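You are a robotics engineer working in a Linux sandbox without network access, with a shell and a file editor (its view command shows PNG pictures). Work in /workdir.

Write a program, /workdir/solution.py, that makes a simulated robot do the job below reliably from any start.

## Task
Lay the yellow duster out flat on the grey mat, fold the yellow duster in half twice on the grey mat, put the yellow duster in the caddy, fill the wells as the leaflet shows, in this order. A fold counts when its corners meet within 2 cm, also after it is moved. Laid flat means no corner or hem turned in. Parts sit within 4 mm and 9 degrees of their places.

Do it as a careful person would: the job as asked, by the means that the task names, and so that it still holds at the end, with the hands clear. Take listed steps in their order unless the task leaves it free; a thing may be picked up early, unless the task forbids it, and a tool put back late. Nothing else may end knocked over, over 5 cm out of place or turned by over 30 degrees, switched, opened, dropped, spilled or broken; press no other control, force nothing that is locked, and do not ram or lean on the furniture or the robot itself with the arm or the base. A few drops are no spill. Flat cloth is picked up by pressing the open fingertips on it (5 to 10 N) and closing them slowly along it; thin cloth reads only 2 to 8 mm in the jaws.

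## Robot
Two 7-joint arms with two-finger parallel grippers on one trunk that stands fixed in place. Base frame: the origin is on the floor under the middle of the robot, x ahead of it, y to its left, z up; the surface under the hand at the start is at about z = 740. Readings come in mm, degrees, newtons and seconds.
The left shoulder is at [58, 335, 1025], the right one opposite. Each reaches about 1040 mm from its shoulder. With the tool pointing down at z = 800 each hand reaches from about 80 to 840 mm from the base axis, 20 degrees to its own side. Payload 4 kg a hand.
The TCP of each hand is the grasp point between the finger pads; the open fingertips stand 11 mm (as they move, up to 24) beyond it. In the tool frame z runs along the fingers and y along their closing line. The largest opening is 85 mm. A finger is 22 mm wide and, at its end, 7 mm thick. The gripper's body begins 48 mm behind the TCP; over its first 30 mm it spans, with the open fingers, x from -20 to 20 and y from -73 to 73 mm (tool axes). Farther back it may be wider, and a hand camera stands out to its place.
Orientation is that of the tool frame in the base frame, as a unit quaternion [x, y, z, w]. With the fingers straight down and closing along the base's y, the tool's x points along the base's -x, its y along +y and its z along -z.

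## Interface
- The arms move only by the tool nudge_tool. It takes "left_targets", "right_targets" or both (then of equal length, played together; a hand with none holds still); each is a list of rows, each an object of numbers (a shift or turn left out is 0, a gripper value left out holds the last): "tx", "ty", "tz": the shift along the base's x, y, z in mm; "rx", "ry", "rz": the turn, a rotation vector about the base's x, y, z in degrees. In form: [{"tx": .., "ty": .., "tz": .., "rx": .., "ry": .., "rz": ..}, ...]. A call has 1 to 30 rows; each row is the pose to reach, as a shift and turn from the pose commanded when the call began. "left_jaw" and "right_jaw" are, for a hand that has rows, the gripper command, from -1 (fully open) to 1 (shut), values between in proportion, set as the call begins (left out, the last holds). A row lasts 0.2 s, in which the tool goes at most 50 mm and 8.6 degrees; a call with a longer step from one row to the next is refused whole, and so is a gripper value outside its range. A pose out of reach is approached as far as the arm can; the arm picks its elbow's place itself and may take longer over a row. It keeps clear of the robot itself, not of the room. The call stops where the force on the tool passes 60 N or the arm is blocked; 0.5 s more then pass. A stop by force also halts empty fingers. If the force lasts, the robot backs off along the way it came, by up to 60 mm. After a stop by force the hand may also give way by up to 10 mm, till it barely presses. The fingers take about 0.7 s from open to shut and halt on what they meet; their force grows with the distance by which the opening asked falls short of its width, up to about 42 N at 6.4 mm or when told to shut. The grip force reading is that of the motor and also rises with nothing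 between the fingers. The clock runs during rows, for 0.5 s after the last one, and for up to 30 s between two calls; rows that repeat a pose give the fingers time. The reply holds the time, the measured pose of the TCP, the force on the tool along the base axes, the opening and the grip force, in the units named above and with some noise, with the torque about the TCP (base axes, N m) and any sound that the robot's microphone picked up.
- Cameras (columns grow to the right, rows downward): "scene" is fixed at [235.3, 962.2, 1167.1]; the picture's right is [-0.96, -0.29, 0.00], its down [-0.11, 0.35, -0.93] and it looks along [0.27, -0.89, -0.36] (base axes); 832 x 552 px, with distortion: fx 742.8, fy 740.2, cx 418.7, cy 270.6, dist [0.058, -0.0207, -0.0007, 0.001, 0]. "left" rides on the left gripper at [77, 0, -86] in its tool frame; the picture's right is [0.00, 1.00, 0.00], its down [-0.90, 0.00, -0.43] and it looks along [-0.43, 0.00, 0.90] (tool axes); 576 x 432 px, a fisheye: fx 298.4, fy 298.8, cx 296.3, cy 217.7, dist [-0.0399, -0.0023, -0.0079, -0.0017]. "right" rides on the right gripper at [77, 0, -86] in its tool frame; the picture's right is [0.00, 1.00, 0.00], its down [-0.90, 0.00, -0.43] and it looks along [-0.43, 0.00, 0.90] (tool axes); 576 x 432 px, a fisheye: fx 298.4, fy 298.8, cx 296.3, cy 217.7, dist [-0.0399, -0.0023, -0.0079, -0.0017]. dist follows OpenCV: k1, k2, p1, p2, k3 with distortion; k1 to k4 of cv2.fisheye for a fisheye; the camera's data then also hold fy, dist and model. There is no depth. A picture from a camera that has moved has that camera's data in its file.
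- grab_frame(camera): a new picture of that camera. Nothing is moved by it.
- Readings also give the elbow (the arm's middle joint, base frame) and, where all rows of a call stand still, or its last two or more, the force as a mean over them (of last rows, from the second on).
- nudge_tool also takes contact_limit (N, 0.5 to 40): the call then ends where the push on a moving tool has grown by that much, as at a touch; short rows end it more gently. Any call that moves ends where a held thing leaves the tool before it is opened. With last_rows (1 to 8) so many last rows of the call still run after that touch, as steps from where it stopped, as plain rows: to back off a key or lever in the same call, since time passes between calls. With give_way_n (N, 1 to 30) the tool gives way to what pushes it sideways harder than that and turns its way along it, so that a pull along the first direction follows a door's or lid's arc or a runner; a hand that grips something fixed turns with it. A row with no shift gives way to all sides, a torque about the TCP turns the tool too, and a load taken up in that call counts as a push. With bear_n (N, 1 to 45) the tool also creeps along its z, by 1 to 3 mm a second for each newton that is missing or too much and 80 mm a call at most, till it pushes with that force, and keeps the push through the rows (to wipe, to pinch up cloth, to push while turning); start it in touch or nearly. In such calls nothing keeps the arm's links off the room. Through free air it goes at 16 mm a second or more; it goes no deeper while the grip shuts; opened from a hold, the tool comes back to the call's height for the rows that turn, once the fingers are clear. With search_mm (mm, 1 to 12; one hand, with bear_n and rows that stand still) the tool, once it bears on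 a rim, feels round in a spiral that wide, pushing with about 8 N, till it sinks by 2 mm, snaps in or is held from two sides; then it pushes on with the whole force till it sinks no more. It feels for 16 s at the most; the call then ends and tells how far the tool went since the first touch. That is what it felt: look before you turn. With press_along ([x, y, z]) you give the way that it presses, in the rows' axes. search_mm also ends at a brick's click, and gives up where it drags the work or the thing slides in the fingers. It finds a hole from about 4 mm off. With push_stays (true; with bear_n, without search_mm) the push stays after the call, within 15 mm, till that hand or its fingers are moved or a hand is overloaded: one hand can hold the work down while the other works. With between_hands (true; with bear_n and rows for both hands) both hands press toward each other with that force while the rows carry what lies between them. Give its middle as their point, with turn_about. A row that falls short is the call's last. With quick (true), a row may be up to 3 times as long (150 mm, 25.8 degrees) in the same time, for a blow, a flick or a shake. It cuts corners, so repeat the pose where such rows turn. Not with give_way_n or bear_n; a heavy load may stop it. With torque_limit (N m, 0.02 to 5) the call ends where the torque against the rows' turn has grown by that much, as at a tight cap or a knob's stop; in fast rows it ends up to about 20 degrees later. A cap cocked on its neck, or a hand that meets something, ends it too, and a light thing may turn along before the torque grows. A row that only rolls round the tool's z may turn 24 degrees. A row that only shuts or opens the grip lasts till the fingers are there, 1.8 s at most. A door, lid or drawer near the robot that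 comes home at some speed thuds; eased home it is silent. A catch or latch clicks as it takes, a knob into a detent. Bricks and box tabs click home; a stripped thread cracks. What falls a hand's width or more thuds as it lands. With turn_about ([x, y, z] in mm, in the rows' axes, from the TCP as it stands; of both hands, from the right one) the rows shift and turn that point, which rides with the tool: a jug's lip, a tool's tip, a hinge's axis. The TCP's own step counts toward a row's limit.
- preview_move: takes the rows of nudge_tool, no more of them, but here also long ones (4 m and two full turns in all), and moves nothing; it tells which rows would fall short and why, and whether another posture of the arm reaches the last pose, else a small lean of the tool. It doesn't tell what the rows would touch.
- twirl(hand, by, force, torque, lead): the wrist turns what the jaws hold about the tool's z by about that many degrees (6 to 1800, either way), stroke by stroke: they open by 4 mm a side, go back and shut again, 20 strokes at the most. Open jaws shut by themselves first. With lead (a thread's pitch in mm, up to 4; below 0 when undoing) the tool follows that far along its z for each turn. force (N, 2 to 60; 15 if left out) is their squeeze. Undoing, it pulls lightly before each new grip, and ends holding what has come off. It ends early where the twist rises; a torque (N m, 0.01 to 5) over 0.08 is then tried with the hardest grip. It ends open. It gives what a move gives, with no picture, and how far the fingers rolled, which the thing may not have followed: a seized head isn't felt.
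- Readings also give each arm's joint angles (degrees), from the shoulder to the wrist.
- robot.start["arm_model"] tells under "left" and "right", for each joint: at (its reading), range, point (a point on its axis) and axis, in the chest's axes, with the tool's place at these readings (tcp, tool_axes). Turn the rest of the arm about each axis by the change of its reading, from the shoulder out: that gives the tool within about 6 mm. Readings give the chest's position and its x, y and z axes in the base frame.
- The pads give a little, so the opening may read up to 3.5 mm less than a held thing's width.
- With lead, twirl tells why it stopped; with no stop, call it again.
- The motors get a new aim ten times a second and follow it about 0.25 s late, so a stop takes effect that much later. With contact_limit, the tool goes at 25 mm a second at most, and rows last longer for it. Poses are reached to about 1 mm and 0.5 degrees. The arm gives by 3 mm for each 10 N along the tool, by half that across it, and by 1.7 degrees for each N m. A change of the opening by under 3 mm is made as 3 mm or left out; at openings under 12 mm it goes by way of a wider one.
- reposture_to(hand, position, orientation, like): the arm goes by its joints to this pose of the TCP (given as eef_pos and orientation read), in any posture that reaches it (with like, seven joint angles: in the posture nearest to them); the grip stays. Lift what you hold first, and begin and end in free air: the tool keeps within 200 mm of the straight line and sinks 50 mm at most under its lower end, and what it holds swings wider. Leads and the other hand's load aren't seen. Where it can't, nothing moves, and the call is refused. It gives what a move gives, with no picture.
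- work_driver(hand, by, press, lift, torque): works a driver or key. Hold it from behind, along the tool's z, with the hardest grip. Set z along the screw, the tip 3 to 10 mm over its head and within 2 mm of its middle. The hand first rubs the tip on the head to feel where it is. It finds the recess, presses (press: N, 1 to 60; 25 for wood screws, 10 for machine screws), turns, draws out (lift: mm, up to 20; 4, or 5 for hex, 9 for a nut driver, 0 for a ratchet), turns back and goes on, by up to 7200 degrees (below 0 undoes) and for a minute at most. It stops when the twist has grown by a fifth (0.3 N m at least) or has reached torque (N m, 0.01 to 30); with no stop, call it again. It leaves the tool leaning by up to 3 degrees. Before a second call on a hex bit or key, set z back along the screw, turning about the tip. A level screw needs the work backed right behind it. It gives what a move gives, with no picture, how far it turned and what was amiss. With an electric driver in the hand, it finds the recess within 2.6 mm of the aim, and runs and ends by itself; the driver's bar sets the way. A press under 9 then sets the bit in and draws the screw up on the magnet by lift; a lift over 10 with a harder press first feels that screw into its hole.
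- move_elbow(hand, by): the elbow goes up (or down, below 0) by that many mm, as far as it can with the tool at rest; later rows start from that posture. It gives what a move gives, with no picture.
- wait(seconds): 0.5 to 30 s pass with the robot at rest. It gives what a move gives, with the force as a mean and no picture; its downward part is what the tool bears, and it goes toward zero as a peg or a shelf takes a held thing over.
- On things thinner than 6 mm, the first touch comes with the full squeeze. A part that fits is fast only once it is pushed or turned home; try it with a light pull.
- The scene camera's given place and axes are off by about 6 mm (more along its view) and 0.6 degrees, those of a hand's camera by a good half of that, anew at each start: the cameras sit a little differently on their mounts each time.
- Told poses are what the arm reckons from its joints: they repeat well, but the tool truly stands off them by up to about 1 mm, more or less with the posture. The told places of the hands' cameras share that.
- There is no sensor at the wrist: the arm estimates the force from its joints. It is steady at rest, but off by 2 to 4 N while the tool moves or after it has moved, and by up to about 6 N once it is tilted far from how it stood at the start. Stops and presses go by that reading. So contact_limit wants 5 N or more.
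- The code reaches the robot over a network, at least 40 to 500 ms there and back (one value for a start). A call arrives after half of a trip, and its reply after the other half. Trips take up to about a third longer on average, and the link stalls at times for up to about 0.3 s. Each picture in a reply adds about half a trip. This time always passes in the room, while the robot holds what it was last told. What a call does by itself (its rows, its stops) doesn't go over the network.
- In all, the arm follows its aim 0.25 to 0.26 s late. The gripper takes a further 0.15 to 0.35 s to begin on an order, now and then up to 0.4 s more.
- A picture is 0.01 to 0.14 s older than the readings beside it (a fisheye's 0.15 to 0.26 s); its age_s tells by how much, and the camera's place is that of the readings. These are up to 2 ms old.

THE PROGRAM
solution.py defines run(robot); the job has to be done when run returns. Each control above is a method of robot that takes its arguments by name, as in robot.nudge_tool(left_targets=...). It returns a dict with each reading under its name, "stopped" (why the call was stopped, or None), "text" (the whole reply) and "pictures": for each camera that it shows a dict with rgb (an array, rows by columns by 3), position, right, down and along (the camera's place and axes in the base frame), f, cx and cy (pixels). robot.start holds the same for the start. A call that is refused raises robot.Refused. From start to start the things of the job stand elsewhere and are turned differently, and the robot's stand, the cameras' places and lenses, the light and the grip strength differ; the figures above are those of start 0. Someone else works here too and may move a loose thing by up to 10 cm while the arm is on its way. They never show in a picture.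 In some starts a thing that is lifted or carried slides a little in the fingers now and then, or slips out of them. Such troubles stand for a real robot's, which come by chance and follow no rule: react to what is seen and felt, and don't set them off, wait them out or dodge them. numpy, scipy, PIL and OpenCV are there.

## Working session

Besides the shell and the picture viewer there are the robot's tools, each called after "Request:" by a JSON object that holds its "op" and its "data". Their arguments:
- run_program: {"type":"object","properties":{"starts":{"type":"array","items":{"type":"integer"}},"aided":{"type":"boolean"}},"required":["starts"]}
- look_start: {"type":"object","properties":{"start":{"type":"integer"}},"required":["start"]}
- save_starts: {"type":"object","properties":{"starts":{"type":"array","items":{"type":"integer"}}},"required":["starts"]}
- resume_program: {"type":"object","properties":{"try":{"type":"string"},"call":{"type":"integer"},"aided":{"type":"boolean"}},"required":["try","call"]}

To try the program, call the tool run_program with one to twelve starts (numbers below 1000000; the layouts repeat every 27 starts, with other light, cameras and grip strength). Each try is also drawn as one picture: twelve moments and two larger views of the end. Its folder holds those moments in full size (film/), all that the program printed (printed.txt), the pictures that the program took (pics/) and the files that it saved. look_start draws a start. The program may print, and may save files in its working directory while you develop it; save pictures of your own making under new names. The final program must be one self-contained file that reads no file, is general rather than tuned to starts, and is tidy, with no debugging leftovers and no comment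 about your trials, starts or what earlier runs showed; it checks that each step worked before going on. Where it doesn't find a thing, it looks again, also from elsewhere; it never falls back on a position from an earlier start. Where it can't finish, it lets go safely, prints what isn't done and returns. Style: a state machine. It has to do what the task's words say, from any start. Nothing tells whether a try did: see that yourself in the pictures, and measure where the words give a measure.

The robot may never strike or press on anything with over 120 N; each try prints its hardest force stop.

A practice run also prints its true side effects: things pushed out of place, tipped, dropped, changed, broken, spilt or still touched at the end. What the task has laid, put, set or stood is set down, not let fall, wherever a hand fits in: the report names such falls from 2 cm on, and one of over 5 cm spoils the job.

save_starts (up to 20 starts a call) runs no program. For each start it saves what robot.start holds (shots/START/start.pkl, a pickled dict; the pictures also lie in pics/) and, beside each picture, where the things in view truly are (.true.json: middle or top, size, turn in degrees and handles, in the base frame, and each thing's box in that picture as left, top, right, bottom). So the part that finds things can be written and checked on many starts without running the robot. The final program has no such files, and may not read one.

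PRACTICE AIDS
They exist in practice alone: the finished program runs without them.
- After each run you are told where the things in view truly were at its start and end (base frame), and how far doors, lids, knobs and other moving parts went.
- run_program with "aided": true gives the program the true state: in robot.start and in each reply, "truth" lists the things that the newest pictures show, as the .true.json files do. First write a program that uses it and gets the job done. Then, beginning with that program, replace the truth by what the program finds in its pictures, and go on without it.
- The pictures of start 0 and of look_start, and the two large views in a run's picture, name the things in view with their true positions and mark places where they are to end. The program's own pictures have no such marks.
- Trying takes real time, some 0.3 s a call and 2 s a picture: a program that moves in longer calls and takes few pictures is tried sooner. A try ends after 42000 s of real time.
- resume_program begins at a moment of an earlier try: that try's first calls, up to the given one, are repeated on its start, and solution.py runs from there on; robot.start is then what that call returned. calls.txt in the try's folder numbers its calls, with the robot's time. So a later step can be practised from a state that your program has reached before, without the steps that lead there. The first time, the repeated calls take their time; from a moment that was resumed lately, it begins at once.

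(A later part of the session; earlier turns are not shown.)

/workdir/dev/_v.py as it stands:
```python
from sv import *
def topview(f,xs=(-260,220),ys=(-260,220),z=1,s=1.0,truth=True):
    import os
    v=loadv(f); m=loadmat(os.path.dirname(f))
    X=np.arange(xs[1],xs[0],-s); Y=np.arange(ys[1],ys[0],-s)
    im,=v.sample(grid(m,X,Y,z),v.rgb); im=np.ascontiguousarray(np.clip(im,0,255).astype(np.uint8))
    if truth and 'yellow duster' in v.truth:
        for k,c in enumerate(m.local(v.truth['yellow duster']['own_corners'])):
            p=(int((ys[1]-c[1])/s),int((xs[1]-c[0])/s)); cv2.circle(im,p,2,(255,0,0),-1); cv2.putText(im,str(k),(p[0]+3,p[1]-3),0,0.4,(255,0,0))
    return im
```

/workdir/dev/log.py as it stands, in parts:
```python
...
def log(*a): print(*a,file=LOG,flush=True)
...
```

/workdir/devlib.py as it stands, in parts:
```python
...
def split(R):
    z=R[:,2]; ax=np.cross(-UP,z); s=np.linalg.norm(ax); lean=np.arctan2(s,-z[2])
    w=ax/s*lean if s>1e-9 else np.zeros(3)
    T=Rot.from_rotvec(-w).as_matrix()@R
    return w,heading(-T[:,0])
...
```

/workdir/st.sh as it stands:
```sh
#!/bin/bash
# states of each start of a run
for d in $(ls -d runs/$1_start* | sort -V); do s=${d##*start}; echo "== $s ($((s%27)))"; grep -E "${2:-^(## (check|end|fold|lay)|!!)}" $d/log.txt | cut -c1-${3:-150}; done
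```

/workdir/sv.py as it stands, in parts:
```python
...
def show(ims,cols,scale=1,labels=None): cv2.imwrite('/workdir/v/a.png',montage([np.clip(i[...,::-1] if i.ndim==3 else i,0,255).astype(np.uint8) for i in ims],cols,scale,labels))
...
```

Request:
{"op": "run_program", "data": {"starts": [108,109,112,114,116,117,119,121,122,123,127,131], "aided": true}}

```text
start 108: the program ran to its end; ended at 224 s after 120 calls; force stops 0; side effects: none; picture: runs/076_start108/film.png
truly, at the start (base frame, mm): yellow duster middle [739.0, -464.0, 741.0], its own corners [[927.0, -582.0, 741.0], [858.0, -287.0, 742.0], [562.0, -350.0, 744.0], [630.0, -644.0, 738.0]], 100% lying open; grey mat top [545.0, -169.0, 744.0], turned -91.0 degrees; caddy top [466.0, 158.0, 746.0], turned -89.0 degrees; caddy middle [515.0, 159.0, 755.0], turned -89.0 degrees; silver paint bottle middle [384.0, 324.0, 783.0], turned 54.0 degrees; gold paint bottle middle [563.0, 388.0, 783.0], turned -92.0 degrees; black paint bottle middle [565.0, 322.0, 783.0], turned 179.0 degrees; white glue bottle middle [426.0, 380.0, 792.0], turned -155.0 degrees; red paint dauber middle [505.0, 299.0, 776.0], turned -138.0 degrees; blue paint dauber middle [513.0, 457.0, 751.0], turned 176.0 degrees; green paint dauber middle [411.0, 445.0, 770.0], turned -172.0 degrees; orange paint dauber middle [483.0, 378.0, 776.0], turned -108.0 degrees; bottle board middle [523.0, 361.0, 743.0], turned -93.0 degrees; grey mat middle [545.0, -169.0, 742.0], turned -91.0 degrees; caddy leaflet middle [871.0, 126.0, 873.0], turned -99.0 degrees
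truly, at the end (base frame, mm): yellow duster middle [540.0, -161.0, 745.0], its own corners [[693.0, -320.0, 745.0], [692.0, -20.0, 746.0], [407.0, -12.0, 745.0], [391.0, -306.0, 745.0]], 99% lying open; grey mat top [545.0, -169.0, 744.0], turned -91.0 degrees; caddy top [466.0, 158.0, 746.0], turned -89.0 degrees; caddy middle [515.0, 159.0, 755.0], turned -89.0 degrees; silver paint bottle middle [384.0, 324.0, 783.0], turned 54.0 degrees; gold paint bottle middle [563.0, 388.0, 783.0], turned -92.0 degrees; black paint bottle middle [565.0, 322.0, 783.0], turned 179.0 degrees; white glue bottle middle [426.0, 380.0, 792.0], turned -155.0 degrees; red paint dauber middle [505.0, 299.0, 776.0], turned -138.0 degrees; blue paint dauber middle [513.0, 457.0, 751.0], turned 176.0 degrees; green paint dauber middle [411.0, 445.0, 770.0], turned -172.0 degrees; orange paint dauber middle [483.0, 378.0, 776.0], turned -108.0 degrees; grey mat middle [545.0, -169.0, 742.0], turned -91.0 degrees; bottle board middle [523.0, 361.0, 743.0], turned -93.0 degrees
[295. 289. 278. 300.] [ 9. 21. -1.  8.]
[294. 282. 283. 301.] [ 9. 15. -1.  7.]
[297. 286. 283. 299.] [ 9. 14. -1.  7.]
[296. 283. 285. 300.] [ 8. 14. -0.  7.]
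[298. 286. 284. 299.] [ 8. 14. -1.  8.]
[295. 284. 284. 300.] [ 9. 13.  0.  7.]
[298. 291. 285. 300.] [10. 14. -0.  7.]
[296. 286. 283. 300.] [ 8. 11.  1.  6.]

start 109: the program ran to its end; ended at 257 s after 102 calls; force stops 0; side effects: sk cloth is still touched; picture: runs/076_start109/film.png
truly, at the start (base frame, mm): yellow duster middle [610.0, -315.0, 741.0], its own corners [[811.0, -407.0, 741.0], [704.0, -124.0, 742.0], [419.0, -227.0, 741.0], [527.0, -496.0, 724.0]], 100% lying open; grey mat top [445.0, -8.0, 744.0], turned -94.0 degrees; caddy top [381.0, 320.0, 746.0], turned -90.0 degrees; caddy middle [430.0, 320.0, 755.0], turned -90.0 degrees; silver paint bottle middle [367.0, 637.0, 755.0], turned 178.0 degrees; gold paint bottle middle [548.0, 549.0, 783.0], turned -95.0 degrees; black paint bottle middle [460.0, 585.0, 783.0], turned 9.0 degrees; white glue bottle middle [543.0, 485.0, 792.0], turned -95.0 degrees; red paint dauber middle [366.0, 445.0, 766.0], turned -9.0 degrees; blue paint dauber middle [396.0, 503.0, 776.0], turned 39.0 degrees; green paint dauber middle [268.0, 599.0, 751.0], turned 86.0 degrees; orange paint dauber middle [386.0, 561.0, 776.0], turned -119.0 degrees; grey mat middle [445.0, -8.0, 742.0], turned -94.0 degrees; bottle board middle [441.0, 526.0, 743.0], turned -95.0 degrees; caddy leaflet middle [762.0, 304.0, 873.0], turned -89.0 degrees
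truly, at the end (base frame, mm): yellow duster middle [339.0, 22.0, 749.0], its own corners [[267.0, 64.0, 765.0], [272.0, 114.0, 747.0], [298.0, 138.0, 748.0], [323.0, -21.0, 746.0]], 32% lying open; grey mat top [444.0, -5.0, 744.0], turned -94.0 degrees; caddy top [381.0, 320.0, 746.0], turned -90.0 degrees; caddy middle [430.0, 320.0, 755.0], turned -90.0 degrees; silver paint bottle middle [367.0, 637.0, 755.0], turned 178.0 degrees; gold paint bottle middle [548.0, 549.0, 783.0], turned -95.0 degrees; black paint bottle middle [460.0, 585.0, 783.0], turned 9.0 degrees; white glue bottle middle [543.0, 485.0, 792.0], turned -95.0 degrees; red paint dauber middle [366.0, 445.0, 766.0], turned -9.0 degrees; blue paint dauber middle [396.0, 503.0, 776.0], turned 39.0 degrees; green paint dauber middle [268.0, 599.0, 751.0], turned 86.0 degrees; orange paint dauber middle [386.0, 561.0, 776.0], turned -119.0 degrees; grey mat middle [444.0, -5.0, 742.0], turned -94.0 degrees; caddy leaflet middle [762.0, 304.0, 873.0], turned -89.0 degrees
[299. 294. 287. 300.] [ 9. 13. 11.  5.]
[298. 296. 292. 301.] [9. 6. 8. 6.]
pulls 232.0 [1.6 4.  5.7]
fold_twice: an edge of the duster is hidden

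start 112: the program ran to its end; ended at 238 s after 123 calls; force stops 0; side effects: none; picture: runs/076_start112/film.png
truly, at the start (base frame, mm): yellow duster middle [841.0, -373.0, 740.0], its own corners [[994.0, -534.0, 741.0], [1001.0, -232.0, 742.0], [698.0, -219.0, 741.0], [690.0, -521.0, 741.0]], 100% lying open; grey mat top [635.0, -36.0, 744.0], turned -90.0 degrees; caddy top [581.0, 270.0, 746.0], turned -90.0 degrees; caddy middle [630.0, 270.0, 755.0], turned -90.0 degrees; silver paint bottle middle [824.0, 424.0, 755.0], turned 91.0 degrees; gold paint bottle middle [724.0, 511.0, 783.0], turned 76.0 degrees; black paint bottle middle [653.0, 533.0, 783.0], turned -126.0 degrees; white glue bottle middle [486.0, 496.0, 792.0], turned 146.0 degrees; red paint dauber middle [534.0, 386.0, 770.0], turned 103.0 degrees; blue paint dauber middle [526.0, 446.0, 776.0], turned 13.0 degrees; green paint dauber middle [452.0, 444.0, 751.0], turned -96.0 degrees; orange paint dauber middle [694.0, 386.0, 770.0], turned 22.0 degrees; grey mat middle [635.0, -36.0, 742.0], turned -90.0 degrees; bottle board middle [630.0, 470.0, 743.0], turned -90.0 degrees
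truly, at the end (base frame, mm): yellow duster middle [625.0, -43.0, 745.0], its own corners [[773.0, -199.0, 745.0], [780.0, 100.0, 748.0], [483.0, 108.0, 748.0], [488.0, -175.0, 745.0]], 98% lying open; grey mat top [635.0, -36.0, 744.0], turned -90.0 degrees; caddy top [581.0, 270.0, 746.0], turned -90.0 degrees; caddy middle [630.0, 270.0, 755.0], turned -90.0 degrees; silver paint bottle middle [824.0, 424.0, 755.0], turned 91.0 degrees; gold paint bottle middle [724.0, 511.0, 783.0], turned 76.0 degrees; black paint bottle middle [653.0, 533.0, 783.0], turned -126.0 degrees; white glue bottle middle [486.0, 496.0, 792.0], turned 146.0 degrees; red paint dauber middle [534.0, 386.0, 770.0], turned 103.0 degrees; blue paint dauber middle [526.0, 446.0, 776.0], turned 13.0 degrees; green paint dauber middle [452.0, 444.0, 751.0], turned -96.0 degrees; orange paint dauber middle [694.0, 386.0, 770.0], turned 22.0 degrees; grey mat middle [635.0, -36.0, 742.0], turned -90.0 degrees; bottle board middle [630.0, 470.0, 743.0], turned -90.0 degrees
[296. 287. 289. 280.] [ 8. 21. 13.  2.]
[296. 287. 290. 267.] [ 7. 17.  6.  3.]
[297. 296. 289. 275.] [11. 11.  3.  3.]
[298. 299. 290. 269.] [11.  2.  9.  4.]
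[298. 298. 285. 278.] [9. 4. 6. 3.]
[295. 295. 294. 283.] [10.  3.  8.  5.]
[298. 298. 294. 283.] [10.  4.  3.  7.]
[296. 297. 294. 287.] [11.  2.  7.  6.]
[296. 299. 292. 287.] [11.  3.  4.  5.]

start 114: the program ran to its end; ended at 235 s after 113 calls; force stops 0; side effects: none; picture: runs/076_start114/film.png
truly, at the start (base frame, mm): yellow duster middle [724.0, -471.0, 740.0], its own corners [[910.0, -591.0, 741.0], [846.0, -295.0, 742.0], [548.0, -355.0, 741.0], [613.0, -649.0, 736.0]], 100% lying open; grey mat top [541.0, -152.0, 744.0], turned -86.0 degrees; caddy top [467.0, 170.0, 746.0], turned -92.0 degrees; caddy middle [516.0, 169.0, 755.0], turned -92.0 degrees; silver paint bottle middle [371.0, 411.0, 755.0], turned -93.0 degrees; gold paint bottle middle [651.0, 418.0, 783.0], turned -175.0 degrees; black paint bottle middle [549.0, 432.0, 783.0], turned -51.0 degrees; white glue bottle middle [650.0, 322.0, 792.0], turned 84.0 degrees; red paint dauber middle [376.0, 324.0, 751.0], turned -91.0 degrees; blue paint dauber middle [602.0, 330.0, 776.0], turned 96.0 degrees; green paint dauber middle [472.0, 345.0, 776.0], turned 34.0 degrees; orange paint dauber middle [459.0, 411.0, 776.0], turned 13.0 degrees; grey mat middle [541.0, -152.0, 742.0], turned -86.0 degrees; bottle board middle [560.0, 376.0, 743.0], turned -93.0 degrees
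truly, at the end (base frame, mm): yellow duster middle [434.0, -175.0, 746.0], its own corners [[372.0, -336.0, 745.0], [353.0, -36.0, 745.0], [357.0, -29.0, 752.0], [373.0, -328.0, 746.0]], 53% lying open; grey mat top [541.0, -151.0, 744.0], turned -87.0 degrees; caddy top [467.0, 170.0, 746.0], turned -92.0 degrees; caddy middle [516.0, 169.0, 755.0], turned -92.0 degrees; silver paint bottle middle [371.0, 411.0, 755.0], turned -93.0 degrees; gold paint bottle middle [651.0, 418.0, 783.0], turned -175.0 degrees; black paint bottle middle [549.0, 432.0, 783.0], turned -51.0 degrees; white glue bottle middle [650.0, 322.0, 792.0], turned 84.0 degrees; red paint dauber middle [376.0, 324.0, 751.0], turned -91.0 degrees; blue paint dauber middle [602.0, 330.0, 776.0], turned 96.0 degrees; green paint dauber middle [472.0, 345.0, 776.0], turned 34.0 degrees; orange paint dauber middle [459.0, 411.0, 776.0], turned 13.0 degrees; grey mat middle [541.0, -151.0, 742.0], turned -87.0 degrees
[299. 293. 291. 300.] [ 9. 15. 10.  4.]
[298. 293. 298. 301.] [ 9. 15.  4.  6.]
[297. 299. 298. 301.] [11.  4.  5.  7.]
pulls 263.0 [1.9 3.4 6.8]
fold_twice: the left hand does not hold the duster

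start 116: the program ran to its end; ended at 275 s after 114 calls; force stops 0; side effects: sk cloth is still touched; picture: runs/076_start116/film.png
truly, at the start (base frame, mm): yellow duster middle [806.0, -322.0, 741.0], its own corners [[1006.0, -414.0, 741.0], [899.0, -131.0, 742.0], [618.0, -244.0, 741.0], [726.0, -499.0, 765.0]], 100% lying open; grey mat top [632.0, -6.0, 744.0], turned -91.0 degrees; caddy top [561.0, 310.0, 746.0], turned -87.0 degrees; caddy middle [610.0, 313.0, 755.0], turned -87.0 degrees; silver paint bottle middle [665.0, 536.0, 783.0], turned -173.0 degrees; gold paint bottle middle [767.0, 495.0, 783.0], turned -158.0 degrees; black paint bottle middle [643.0, 586.0, 783.0], turned 135.0 degrees; white glue bottle middle [618.0, 492.0, 792.0], turned -92.0 degrees; red paint dauber middle [442.0, 541.0, 751.0], turned 89.0 degrees; blue paint dauber middle [574.0, 434.0, 751.0], turned -114.0 degrees; green paint dauber middle [720.0, 442.0, 766.0], turned -137.0 degrees; orange paint dauber middle [553.0, 528.0, 776.0], turned -152.0 degrees; bottle board middle [624.0, 524.0, 743.0], turned -87.0 degrees; grey mat middle [632.0, -6.0, 742.0], turned -91.0 degrees
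truly, at the end (base frame, mm): yellow duster middle [514.0, -33.0, 746.0], its own corners [[452.0, -165.0, 761.0], [447.0, 116.0, 745.0], [429.0, 106.0, 745.0], [456.0, -165.0, 769.0]], 52% lying open; grey mat top [632.0, -6.0, 744.0], turned -91.0 degrees; caddy top [561.0, 310.0, 746.0], turned -87.0 degrees; caddy middle [610.0, 313.0, 755.0], turned -87.0 degrees; silver paint bottle middle [665.0, 536.0, 783.0], turned -173.0 degrees; gold paint bottle middle [767.0, 495.0, 783.0], turned -158.0 degrees; black paint bottle middle [643.0, 586.0, 783.0], turned 135.0 degrees; white glue bottle middle [618.0, 492.0, 792.0], turned -92.0 degrees; red paint dauber middle [442.0, 541.0, 751.0], turned 89.0 degrees; blue paint dauber middle [574.0, 434.0, 751.0], turned -114.0 degrees; green paint dauber middle [720.0, 442.0, 766.0], turned -137.0 degrees; orange paint dauber middle [553.0, 528.0, 776.0], turned -152.0 degrees; grey mat middle [632.0, -6.0, 742.0], turned -91.0 degrees
[282. 291. 294. 300.] [ 8. 12.  7.  4.]
[291. 291. 297. 300.] [8. 8. 3. 6.]
[298. 300. 298. 299.] [11.  3.  3.  8.]
pulls 265.0 [1.9 5.3]
fold_twice: the right hand does not hold the duster

start 117: the program ran to its end; ended at 240 s after 104 calls; force stops 0; side effects: sk cloth is still touched; picture: runs/076_start117/film.png
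truly, at the start (base frame, mm): yellow duster middle [714.0, -508.0, 741.0], its own corners [[901.0, -626.0, 741.0], [831.0, -332.0, 742.0], [535.0, -398.0, 741.0], [627.0, -639.0, 768.0]], 100% lying open; grey mat top [588.0, -142.0, 744.0], turned -90.0 degrees; caddy top [539.0, 159.0, 746.0], turned -90.0 degrees; caddy middle [588.0, 159.0, 755.0], turned -90.0 degrees; silver paint bottle middle [627.0, 378.0, 783.0], turned 75.0 degrees; gold paint bottle middle [518.0, 357.0, 783.0], turned -142.0 degrees; black paint bottle middle [614.0, 430.0, 783.0], turned 176.0 degrees; white glue bottle middle [695.0, 343.0, 792.0], turned 29.0 degrees; red paint dauber middle [422.0, 399.0, 751.0], turned 85.0 degrees; blue paint dauber middle [469.0, 442.0, 776.0], turned 94.0 degrees; green paint dauber middle [737.0, 434.0, 770.0], turned 46.0 degrees; orange paint dauber middle [625.0, 327.0, 776.0], turned -13.0 degrees; grey mat middle [588.0, -142.0, 742.0], turned -90.0 degrees; bottle board middle [598.0, 376.0, 743.0], turned -99.0 degrees
truly, at the end (base frame, mm): yellow duster middle [470.0, -156.0, 746.0], its own corners [[415.0, -300.0, 754.0], [390.0, -17.0, 742.0], [392.0, -10.0, 747.0], [419.0, -309.0, 754.0]], 51% lying open; grey mat top [589.0, -137.0, 744.0], turned -91.0 degrees; caddy top [539.0, 159.0, 746.0], turned -90.0 degrees; caddy middle [588.0, 159.0, 755.0], turned -90.0 degrees; silver paint bottle middle [627.0, 378.0, 783.0], turned 75.0 degrees; gold paint bottle middle [518.0, 357.0, 783.0], turned -142.0 degrees; black paint bottle middle [614.0, 430.0, 783.0], turned 176.0 degrees; white glue bottle middle [695.0, 343.0, 792.0], turned 29.0 degrees; red paint dauber middle [422.0, 399.0, 751.0], turned 85.0 degrees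; blue paint dauber middle [469.0, 442.0, 776.0], turned 94.0 degrees; green paint dauber middle [737.0, 434.0, 770.0], turned 46.0 degrees; orange paint dauber middle [625.0, 327.0, 776.0], turned -13.0 degrees; grey mat middle [589.0, -137.0, 742.0], turned -91.0 degrees
[295. 292. 294. 293.] [ 9.  4. -2.  7.]
[295. 296. 299. 296.] [ 9.  3. -1.  9.]
pulls 238.0 [0.2 2.1 4.4]
fold_twice: the left hand does not hold the duster

start 119: the program ran to its end; ended at 277 s after 105 calls; force stops 0; side effects: none; picture: runs/076_start119/film.png
truly, at the start (base frame, mm): yellow duster middle [735.0, -456.0, 741.0], its own corners [[940.0, -537.0, 741.0], [815.0, -262.0, 742.0], [538.0, -385.0, 741.0], [680.0, -541.0, 749.0]], 98% lying open; grey mat top [595.0, -101.0, 744.0], turned -86.0 degrees; caddy top [531.0, 220.0, 746.0], turned -90.0 degrees; caddy middle [580.0, 220.0, 755.0], turned -90.0 degrees; silver paint bottle middle [399.0, 395.0, 755.0], turned -94.0 degrees; gold paint bottle middle [690.0, 476.0, 783.0], turned -159.0 degrees; black paint bottle middle [716.0, 368.0, 783.0], turned -123.0 degrees; white glue bottle middle [648.0, 557.0, 757.0], turned -7.0 degrees; red paint dauber middle [423.0, 445.0, 770.0], turned -60.0 degrees; blue paint dauber middle [628.0, 443.0, 776.0], turned 170.0 degrees; green paint dauber middle [520.0, 338.0, 769.0], turned 103.0 degrees; orange paint dauber middle [580.0, 337.0, 770.0], turned 56.0 degrees; bottle board middle [595.0, 421.0, 743.0], turned -93.0 degrees; grey mat middle [595.0, -101.0, 742.0], turned -86.0 degrees
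truly, at the end (base frame, mm): yellow duster middle [484.0, -108.0, 746.0], its own corners [[429.0, -279.0, 745.0], [398.0, 20.0, 741.0], [411.0, 41.0, 750.0], [435.0, -258.0, 746.0]], 52% lying open; grey mat top [594.0, -98.0, 744.0], turned -87.0 degrees; caddy top [531.0, 220.0, 746.0], turned -90.0 degrees; caddy middle [580.0, 220.0, 755.0], turned -90.0 degrees; silver paint bottle middle [399.0, 395.0, 755.0], turned -94.0 degrees; gold paint bottle middle [690.0, 476.0, 783.0], turned -159.0 degrees; black paint bottle middle [716.0, 368.0, 783.0], turned -123.0 degrees; white glue bottle middle [648.0, 557.0, 757.0], turned -7.0 degrees; red paint dauber middle [423.0, 445.0, 770.0], turned -60.0 degrees; blue paint dauber middle [628.0, 443.0, 776.0], turned 170.0 degrees; green paint dauber middle [520.0, 338.0, 769.0], turned 103.0 degrees; orange paint dauber middle [580.0, 337.0, 770.0], turned 56.0 degrees; grey mat middle [594.0, -98.0, 742.0], turned -87.0 degrees
[298. 290. 283. 301.] [10. 15.  9.  3.]
[297. 298. 291. 302.] [10.  7.  9.  6.]
[298. 299. 298. 301.] [11.  4.  5.  7.]
pulls 241.0 [ 3.8  6.2 11. ]
fold_twice: the left hand does not hold the duster

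start 121: the program ran to its end; ended at 219 s after 110 calls; force stops 0; side effects: none; picture: runs/076_start121/film.png
truly, at the start (base frame, mm): yellow duster middle [786.0, -355.0, 740.0], its own corners [[957.0, -493.0, 739.0], [924.0, -192.0, 742.0], [622.0, -225.0, 741.0], [667.0, -493.0, 704.0]], 100% lying open; grey mat top [592.0, -7.0, 744.0], turned -94.0 degrees; caddy top [560.0, 335.0, 746.0], turned -90.0 degrees; caddy middle [609.0, 335.0, 755.0], turned -90.0 degrees; silver paint bottle middle [532.0, 494.0, 783.0], turned 15.0 degrees; gold paint bottle middle [662.0, 578.0, 783.0], turned 151.0 degrees; black paint bottle middle [592.0, 584.0, 783.0], turned -35.0 degrees; white glue bottle middle [680.0, 496.0, 792.0], turned -94.0 degrees; red paint dauber middle [523.0, 599.0, 776.0], turned 41.0 degrees; blue paint dauber middle [754.0, 498.0, 751.0], turned 88.0 degrees; green paint dauber middle [609.0, 486.0, 776.0], turned 121.0 degrees; orange paint dauber middle [455.0, 556.0, 776.0], turned -38.0 degrees; bottle board middle [577.0, 536.0, 743.0], turned -94.0 degrees; grey mat middle [592.0, -7.0, 742.0], turned -94.0 degrees
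truly, at the end (base frame, mm): yellow duster middle [490.0, -10.0, 746.0], its own corners [[398.0, -163.0, 745.0], [423.0, 134.0, 746.0], [461.0, 151.0, 753.0], [402.0, -143.0, 745.0]], 53% lying open; grey mat top [592.0, -7.0, 744.0], turned -94.0 degrees; caddy top [560.0, 335.0, 746.0], turned -90.0 degrees; caddy middle [609.0, 335.0, 755.0], turned -90.0 degrees; silver paint bottle middle [532.0, 494.0, 783.0], turned 15.0 degrees; gold paint bottle middle [662.0, 578.0, 783.0], turned 151.0 degrees; black paint bottle middle [592.0, 584.0, 783.0], turned -35.0 degrees; white glue bottle middle [680.0, 496.0, 792.0], turned -94.0 degrees; red paint dauber middle [523.0, 599.0, 776.0], turned 41.0 degrees; blue paint dauber middle [754.0, 498.0, 751.0], turned 88.0 degrees; green paint dauber middle [609.0, 486.0, 776.0], turned 121.0 degrees; orange paint dauber middle [455.0, 556.0, 776.0], turned -38.0 degrees; grey mat middle [592.0, -7.0, 742.0], turned -94.0 degrees
[294. 277. 289. 301.] [ 6. 21. 15.  5.]
[290. 282. 294. 302.] [ 9. 13.  3.  6.]
[296. 297. 295. 300.] [10.  8.  5.  7.]
pulls 237.0 [0.7 3.1 5.1]
fold_twice: the left hand does not hold the duster

start 122: the program ran to its end; ended at 259 s after 123 calls; force stops 0; side effects: none; picture: runs/076_start122/film.png
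truly, at the start (base frame, mm): yellow duster middle [827.0, -426.0, 741.0], its own corners [[1011.0, -545.0, 741.0], [949.0, -252.0, 742.0], [651.0, -309.0, 741.0], [714.0, -597.0, 732.0]], 100% lying open; grey mat top [641.0, -110.0, 744.0], turned -87.0 degrees; caddy top [577.0, 206.0, 746.0], turned -90.0 degrees; caddy middle [626.0, 206.0, 755.0], turned -90.0 degrees; silver paint bottle middle [556.0, 329.0, 773.0], turned 21.0 degrees; gold paint bottle middle [720.0, 382.0, 783.0], turned -38.0 degrees; black paint bottle middle [487.0, 478.0, 783.0], turned 78.0 degrees; white glue bottle middle [847.0, 419.0, 757.0], turned 83.0 degrees; red paint dauber middle [684.0, 515.0, 751.0], turned 179.0 degrees; blue paint dauber middle [531.0, 432.0, 776.0], turned -104.0 degrees; green paint dauber middle [641.0, 515.0, 751.0], turned 1.0 degrees; orange paint dauber middle [612.0, 366.0, 776.0], turned -115.0 degrees; bottle board middle [630.0, 420.0, 743.0], turned -90.0 degrees; grey mat middle [641.0, -110.0, 742.0], turned -87.0 degrees
truly, at the end (base frame, mm): yellow duster middle [640.0, -104.0, 745.0], its own corners [[806.0, -248.0, 745.0], [778.0, 51.0, 747.0], [495.0, 36.0, 748.0], [503.0, -262.0, 745.0]], 100% lying open; grey mat top [641.0, -110.0, 744.0], turned -87.0 degrees; caddy top [577.0, 206.0, 746.0], turned -90.0 degrees; caddy middle [626.0, 206.0, 755.0], turned -90.0 degrees; silver paint bottle middle [556.0, 329.0, 773.0], turned 21.0 degrees; gold paint bottle middle [720.0, 382.0, 783.0], turned -38.0 degrees; black paint bottle middle [487.0, 478.0, 783.0], turned 78.0 degrees; white glue bottle middle [847.0, 419.0, 757.0], turned 83.0 degrees; red paint dauber middle [684.0, 515.0, 751.0], turned 179.0 degrees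; blue paint dauber middle [531.0, 432.0, 776.0], turned -104.0 degrees; green paint dauber middle [641.0, 515.0, 751.0], turned 1.0 degrees; orange paint dauber middle [612.0, 366.0, 776.0], turned -115.0 degrees; grey mat middle [641.0, -110.0, 742.0], turned -87.0 degrees; bottle board middle [630.0, 420.0, 743.0], turned -90.0 degrees
[295. 277. 284. 300.] [ 8. 28.  3.  2.]
[296. 285. 281. 298.] [ 9.  9. -1.  4.]
[294. 285. 287. 301.] [ 9.  9. -0.  7.]
[296. 287. 284. 301.] [9. 7. 0. 6.]
[296. 285. 288. 300.] [ 8.  8. -0.  7.]
[295. 286. 289. 301.] [ 9.  8. -0.  7.]
[295. 286. 290. 301.] [ 8.  8. -0.  7.]
[295. 285. 289. 301.] [ 8.  8. -0.  7.]
[296. 286. 289. 300.] [ 8.  8. -0.  7.]
[295. 285. 290. 301.] [ 8.  7. -0.  7.]

start 123: the program ran to its end; ended at 295 s after 117 calls; force stops 0; side effects: sk cloth is still touched; picture: runs/076_start123/film.png
truly, at the start (base frame, mm): yellow duster middle [539.0, -368.0, 741.0], its own corners [[748.0, -438.0, 741.0], [611.0, -168.0, 745.0], [339.0, -302.0, 741.0], [476.0, -543.0, 709.0]], 100% lying open; grey mat top [432.0, -71.0, 744.0], turned -90.0 degrees; caddy top [392.0, 263.0, 746.0], turned -91.0 degrees; caddy middle [441.0, 262.0, 755.0], turned -91.0 degrees; silver paint bottle middle [409.0, 580.0, 755.0], turned -2.0 degrees; gold paint bottle middle [552.0, 576.0, 755.0], turned -5.0 degrees; black paint bottle middle [471.0, 589.0, 755.0], turned 178.0 degrees; white glue bottle middle [524.0, 471.0, 792.0], turned -59.0 degrees; red paint dauber middle [610.0, 406.0, 751.0], turned 89.0 degrees; blue paint dauber middle [447.0, 476.0, 776.0], turned -124.0 degrees; green paint dauber middle [341.0, 441.0, 776.0], turned 83.0 degrees; orange paint dauber middle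 [302.0, 582.0, 751.0], turned -178.0 degrees; grey mat middle [432.0, -71.0, 742.0], turned -90.0 degrees; bottle board middle [430.0, 470.0, 743.0], turned -90.0 degrees; red painting t-shirt middle [669.0, 837.0, 772.0], its own corners (two of the hem, then the upper outer ends) [[664.0, 916.0, 741.0], [674.0, 844.0, 741.0], [571.0, 788.0, 741.0], [746.0, 892.0, 741.0]], the middle of its top edge [647.0, 754.0, 745.0], 21% lying open
truly, at the end (base frame, mm): yellow duster middle [308.0, -97.0, 747.0], its own corners [[249.0, -232.0, 756.0], [232.0, 36.0, 741.0], [229.0, 51.0, 748.0], [249.0, -231.0, 763.0]], 50% lying open; grey mat top [432.0, -71.0, 744.0], turned -90.0 degrees; caddy top [392.0, 263.0, 746.0], turned -91.0 degrees; caddy middle [441.0, 262.0, 755.0], turned -91.0 degrees; silver paint bottle middle [409.0, 580.0, 755.0], turned -2.0 degrees; gold paint bottle middle [552.0, 576.0, 755.0], turned -5.0 degrees; black paint bottle middle [471.0, 589.0, 755.0], turned 178.0 degrees; white glue bottle middle [524.0, 471.0, 792.0], turned -59.0 degrees; red paint dauber middle [610.0, 406.0, 751.0], turned 89.0 degrees; blue paint dauber middle [447.0, 476.0, 776.0], turned -124.0 degrees; green paint dauber middle [341.0, 441.0, 776.0], turned 83.0 degrees; orange paint dauber middle [302.0, 582.0, 751.0], turned -178.0 degrees; grey mat middle [432.0, -71.0, 742.0], turned -90.0 degrees
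[296. 295. 296. 298.] [10. 12.  2.  5.]
[297. 294. 300. 302.] [10. 12.  4.  6.]
pulls 229.0 [0.1 2.2 5. ]
fold_twice: the right hand does not hold the duster

start 127: the program ran to its end; ended at 318 s after 125 calls; force stops 0; side effects: none; picture: runs/076_start127/film.png
truly, at the start (base frame, mm): yellow duster middle [697.0, -361.0, 740.0], its own corners [[893.0, -461.0, 741.0], [796.0, -174.0, 742.0], [508.0, -271.0, 741.0], [620.0, -462.0, 753.0]], 99% lying open; grey mat top [545.0, -10.0, 744.0], turned -91.0 degrees; caddy top [478.0, 308.0, 746.0], turned -91.0 degrees; caddy middle [527.0, 307.0, 755.0], turned -91.0 degrees; silver paint bottle middle [575.0, 460.0, 783.0], turned -141.0 degrees; gold paint bottle middle [688.0, 628.0, 755.0], turned -18.0 degrees; black paint bottle middle [490.0, 525.0, 783.0], turned 73.0 degrees; white glue bottle middle [737.0, 480.0, 757.0], turned 93.0 degrees; red paint dauber middle [538.0, 433.0, 751.0], turned 64.0 degrees; blue paint dauber middle [425.0, 527.0, 776.0], turned -22.0 degrees; green paint dauber middle [632.0, 546.0, 776.0], turned -180.0 degrees; orange paint dauber middle [345.0, 501.0, 751.0], turned -89.0 degrees; bottle board middle [530.0, 520.0, 743.0], turned -90.0 degrees; grey mat middle [545.0, -10.0, 742.0], turned -91.0 degrees; caddy leaflet middle [866.0, 366.0, 873.0], turned -96.0 degrees
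truly, at the end (base frame, mm): yellow duster middle [549.0, 7.0, 747.0], its own corners [[705.0, -135.0, 745.0], [689.0, 133.0, 745.0], [402.0, 143.0, 753.0], [407.0, -145.0, 745.0]], 91% lying open; grey mat top [545.0, -10.0, 744.0], turned -91.0 degrees; caddy top [478.0, 308.0, 746.0], turned -91.0 degrees; caddy middle [527.0, 307.0, 755.0], turned -91.0 degrees; silver paint bottle middle [575.0, 460.0, 783.0], turned -141.0 degrees; gold paint bottle middle [688.0, 628.0, 755.0], turned -18.0 degrees; black paint bottle middle [490.0, 525.0, 783.0], turned 73.0 degrees; white glue bottle middle [737.0, 480.0, 757.0], turned 93.0 degrees; red paint dauber middle [538.0, 433.0, 751.0], turned 64.0 degrees; blue paint dauber middle [425.0, 527.0, 776.0], turned -22.0 degrees; green paint dauber middle [632.0, 546.0, 776.0], turned -180.0 degrees; orange paint dauber middle [345.0, 501.0, 751.0], turned -89.0 degrees; grey mat middle [545.0, -10.0, 742.0], turned -91.0 degrees; caddy leaflet middle [866.0, 366.0, 873.0], turned -96.0 degrees; bottle board middle [530.0, 520.0, 743.0], turned -90.0 degrees
[259. 276. 261. 301.] [11. 15. -2.  5.]
[257. 300. 283. 301.] [12. 11. 15.  8.]
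[264. 296. 287. 300.] [10.  5. 14.  7.]
[266. 298. 286. 301.] [12.  6. 14.  7.]
[268. 299. 287. 299.] [11.  7. 15.  7.]
[266. 300. 286. 300.] [12.  7. 14.  7.]
[266. 300. 289. 296.] [12.  8. 14.  8.]
[267. 300. 288. 295.] [11.  7. 13.  8.]
[268. 300. 288. 296.] [12. 10. 14.  6.]
[269. 299. 289. 294.] [11.  9. 14.  8.]

start 131: the program ran to its end; ended at 218 s after 103 calls; force stops 0; side effects: sk cloth is still touched; picture: runs/076_start131/film.png
truly, at the start (base frame, mm): yellow duster middle [632.0, -336.0, 740.0], its own corners [[802.0, -477.0, 741.0], [772.0, -176.0, 742.0], [470.0, -201.0, 741.0], [502.0, -496.0, 728.0]], 100% lying open; grey mat top [445.0, 0.0, 744.0], turned -89.0 degrees; caddy top [368.0, 320.0, 746.0], turned -94.0 degrees; caddy middle [416.0, 316.0, 755.0], turned -94.0 degrees; silver paint bottle middle [545.0, 493.0, 783.0], turned 55.0 degrees; gold paint bottle middle [581.0, 569.0, 783.0], turned 25.0 degrees; black paint bottle middle [492.0, 583.0, 783.0], turned 63.0 degrees; white glue bottle middle [336.0, 591.0, 792.0], turned -34.0 degrees; red paint dauber middle [499.0, 515.0, 776.0], turned -180.0 degrees; blue paint dauber middle [430.0, 621.0, 751.0], turned 176.0 degrees; green paint dauber middle [398.0, 551.0, 776.0], turned 179.0 degrees; orange paint dauber middle [272.0, 530.0, 770.0], turned -174.0 degrees; grey mat middle [445.0, 0.0, 742.0], turned -89.0 degrees; bottle board middle [439.0, 525.0, 743.0], turned -95.0 degrees; caddy leaflet middle [766.0, 309.0, 873.0], turned -94.0 degrees; red painting t-shirt middle [669.0, 887.0, 772.0], its own corners (two of the hem, then the upper outer ends) [[664.0, 966.0, 741.0], [674.0, 894.0, 741.0], [571.0, 838.0, 741.0],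 [746.0, 942.0, 741.0]], the middle of its top edge [647.0, 804.0, 745.0], 21% lying open
truly, at the end (base frame, mm): yellow duster middle [326.0, -22.0, 746.0], its own corners [[277.0, -163.0, 759.0], [243.0, 116.0, 742.0], [243.0, 116.0, 748.0], [270.0, -163.0, 767.0]], 50% lying open; grey mat top [445.0, 1.0, 744.0], turned -89.0 degrees; caddy top [368.0, 320.0, 746.0], turned -94.0 degrees; caddy middle [416.0, 316.0, 755.0], turned -94.0 degrees; silver paint bottle middle [545.0, 493.0, 783.0], turned 55.0 degrees; gold paint bottle middle [581.0, 569.0, 783.0], turned 25.0 degrees; black paint bottle middle [492.0, 583.0, 783.0], turned 63.0 degrees; white glue bottle middle [336.0, 591.0, 792.0], turned -34.0 degrees; red paint dauber middle [499.0, 515.0, 776.0], turned -180.0 degrees; blue paint dauber middle [430.0, 621.0, 751.0], turned 176.0 degrees; green paint dauber middle [398.0, 551.0, 776.0], turned 179.0 degrees; orange paint dauber middle [272.0, 530.0, 770.0], turned -174.0 degrees; grey mat middle [445.0, 1.0, 742.0], turned -89.0 degrees
[299. 293. 288. 297.] [ 8.  8. 19.  6.]
[299. 293. 290. 301.] [ 8.  8. 16.  7.]
[299. 299. 293. 301.] [10.  5.  8.  6.]
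pulls 240.0 [2.4 5.2 8.4]
fold_twice: the right hand does not hold the duster
```

```bash
cd /workdir; bash st.sh 076 "^(## (var|fold_once|check_strip|end)|!!)" 130 | sed 's/, /,/g'
```

```text
== 108 (0)
## var 16.0 0 1.2
## end 120 [[152,-147,1],[145,153,2],[-141,155,1],[-151,-139,1]] top 18 open 0.99
== 109 (1)
## var 28.0 0 1.2
## fold_once 52 [[156,-157,1],[149,144,3],[-147,145,3],[-148,-152,1]] top 11 open 1.00
## check_strip 84 [[-182,-191,1],[-180,109,3],[-154,139,3],[-192,-160,-2]] top 24 open 0.54
!! fold_twice an edge of the duster is hidden
## end 102 [[-182,61,21],[-180,111,3],[-155,137,4],[-120,-20,2]] top 22 open 0.32
== 112 (4)
## var 16.0 0 5
## end 123 [[138,-163,1],[145,136,4],[-152,145,4],[-147,-138,1]] top 14 open 0.98
== 114 (6)
## var 16.0 1 5
## fold_once 61 [[158,-154,1],[152,147,3],[-147,148,5],[-145,-153,1]] top 5 open 1.00
## check_strip 94 [[-182,-175,1],[-182,127,1],[-177,132,8],[-181,-166,2]] top 16 open 0.52
!! fold_twice the left hand does not hold the duster
## end 113 [[-180,-174,1],[-182,127,1],[-177,133,8],[-179,-166,2]] top 15 open 0.53
== 116 (8)
## var 16.0 0 1.2
## fold_once 66 [[159,-153,1],[155,147,3],[-148,148,3],[-143,-151,1]] top 5 open 1.00
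## check_strip 101 [[-181,-182,1],[-187,119,1],[-183,125,8],[-178,-174,2]] top 16 open 0.53
!! fold_twice the right hand does not hold the duster
## end 114 [[-178,-162,17],[-187,120,1],[-204,110,1],[-174,-161,26]] top 26 open 0.52
== 117 (9)
## var 28.0 0 1.2
## fold_once 53 [[153,-147,1],[148,150,2],[-150,154,4],[-147,-146,1]] top 6 open 1.00
## check_strip 85 [[-180,-184,1],[-201,116,-2],[-199,122,3],[-171,-176,2]] top 19 open 0.51
!! fold_twice the left hand does not hold the duster
## end 104 [[-172,-160,10],[-199,122,-2],[-197,129,3],[-165,-170,11]] top 20 open 0.51
== 119 (11)
## var 28.0 1 1.2
## fold_once 61 [[161,-151,1],[151,150,2],[-149,148,3],[-142,-152,1]] top 5 open 1.00
## check_strip 92 [[-176,-172,1],[-189,129,-3],[-176,149,6],[-170,-151,2]] top 18 open 0.52
!! fold_twice the left hand does not hold the duster
## end 105 [[-176,-169,1],[-189,132,-3],[-174,152,6],[-169,-148,2]] top 18 open 0.52
== 121 (13)
## var 28.0 0 5
## fold_once 64 [[158,-149,1],[151,150,2],[-145,146,7],[-144,-149,1]] top 9 open 1.00
## check_strip 97 [[-183,-170,1],[-178,129,1],[-142,149,9],[-181,-149,1]] top 14 open 0.53
!! fold_twice the left hand does not hold the duster
## end 110 [[-183,-169,1],[-178,129,2],[-142,149,9],[-180,-149,1]] top 14 open 0.53
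== 122 (14)
## var 16.0 1 5
## end 123 [[158,-147,1],[146,154,3],[-137,154,4],[-145,-144,1]] top 13 open 1.00
== 123 (15)
## var 28.0 1 5
## fold_once 65 [[157,-154,1],[147,147,3],[-150,148,4],[-146,-153,1]] top 16 open 0.99
## check_strip 94 [[-180,-191,1],[-200,107,-3],[-202,125,5],[-186,-174,1]] top 26 open 0.52
!! fold_twice the right hand does not hold the duster
## end 117 [[-182,-161,12],[-200,107,-3],[-203,122,4],[-182,-160,19]] top 19 open 0.50
== 127 (19)
## var 28.0 1 1.2
## end 125 [[163,-120,1],[141,147,1],[-146,150,9],[-134,-138,1]] top 28 open 0.91
== 131 (23)
## var 28.0 1 5
## fold_once 60 [[159,-152,1],[154,149,3],[-146,148,4],[-145,-145,1]] top 5 open 1.00
## check_strip 90 [[-177,-179,1],[-202,121,-2],[-199,125,4],[-176,-170,2]] top 15 open 0.52
!! fold_twice the right hand does not hold the duster
## end 103 [[-170,-161,15],[-200,119,-2],[-200,119,4],[-177,-161,23]] top 23 open 0.50
```

```bash
cd /workdir; cat >> dev/_v.py <<'E'
import re
def after(run,start,state,k=0):
    """first view file after the k-th entry of a state"""
    d=f'runs/{run}_start{start}'; L=open(d+'/log.txt').read().split('\n')
    idx=[i for i,l in enumerate(L) if l.startswith('## '+state+' ')]
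    if not idx or k>=len(idx): return None
    for l in L[idx[k]:]:
        m=re.match(r'(\d+) look (\w)',l)
        if m and glob.glob(f'{d}/view{int(m[1]):03d}{m[2]}.pkl'): return f'{d}/view{int(m[1]):03d}{m[2]}.pkl'
def starts(run): return sorted(int(d.split('start')[1]) for d in glob.glob(f'runs/{run}_start*'))
E
python - <<'E'
exec(open('dev/_v.py').read())
ims=[];lab=[]
for s in starts('076'):
    ims.append(topview(after('076',s,'check_flat'),(-200,200),(-200,200),s=1.3)); lab.append(str(s))
for s in (108,112,122,127):
    ims.append(topview(after('076',s,'check_flat',-2),(-200,200),(-200,200),s=1.3)); lab.append(str(s)+' last')
show(ims,6,1,lab)
E
```

```text
(no output)
```

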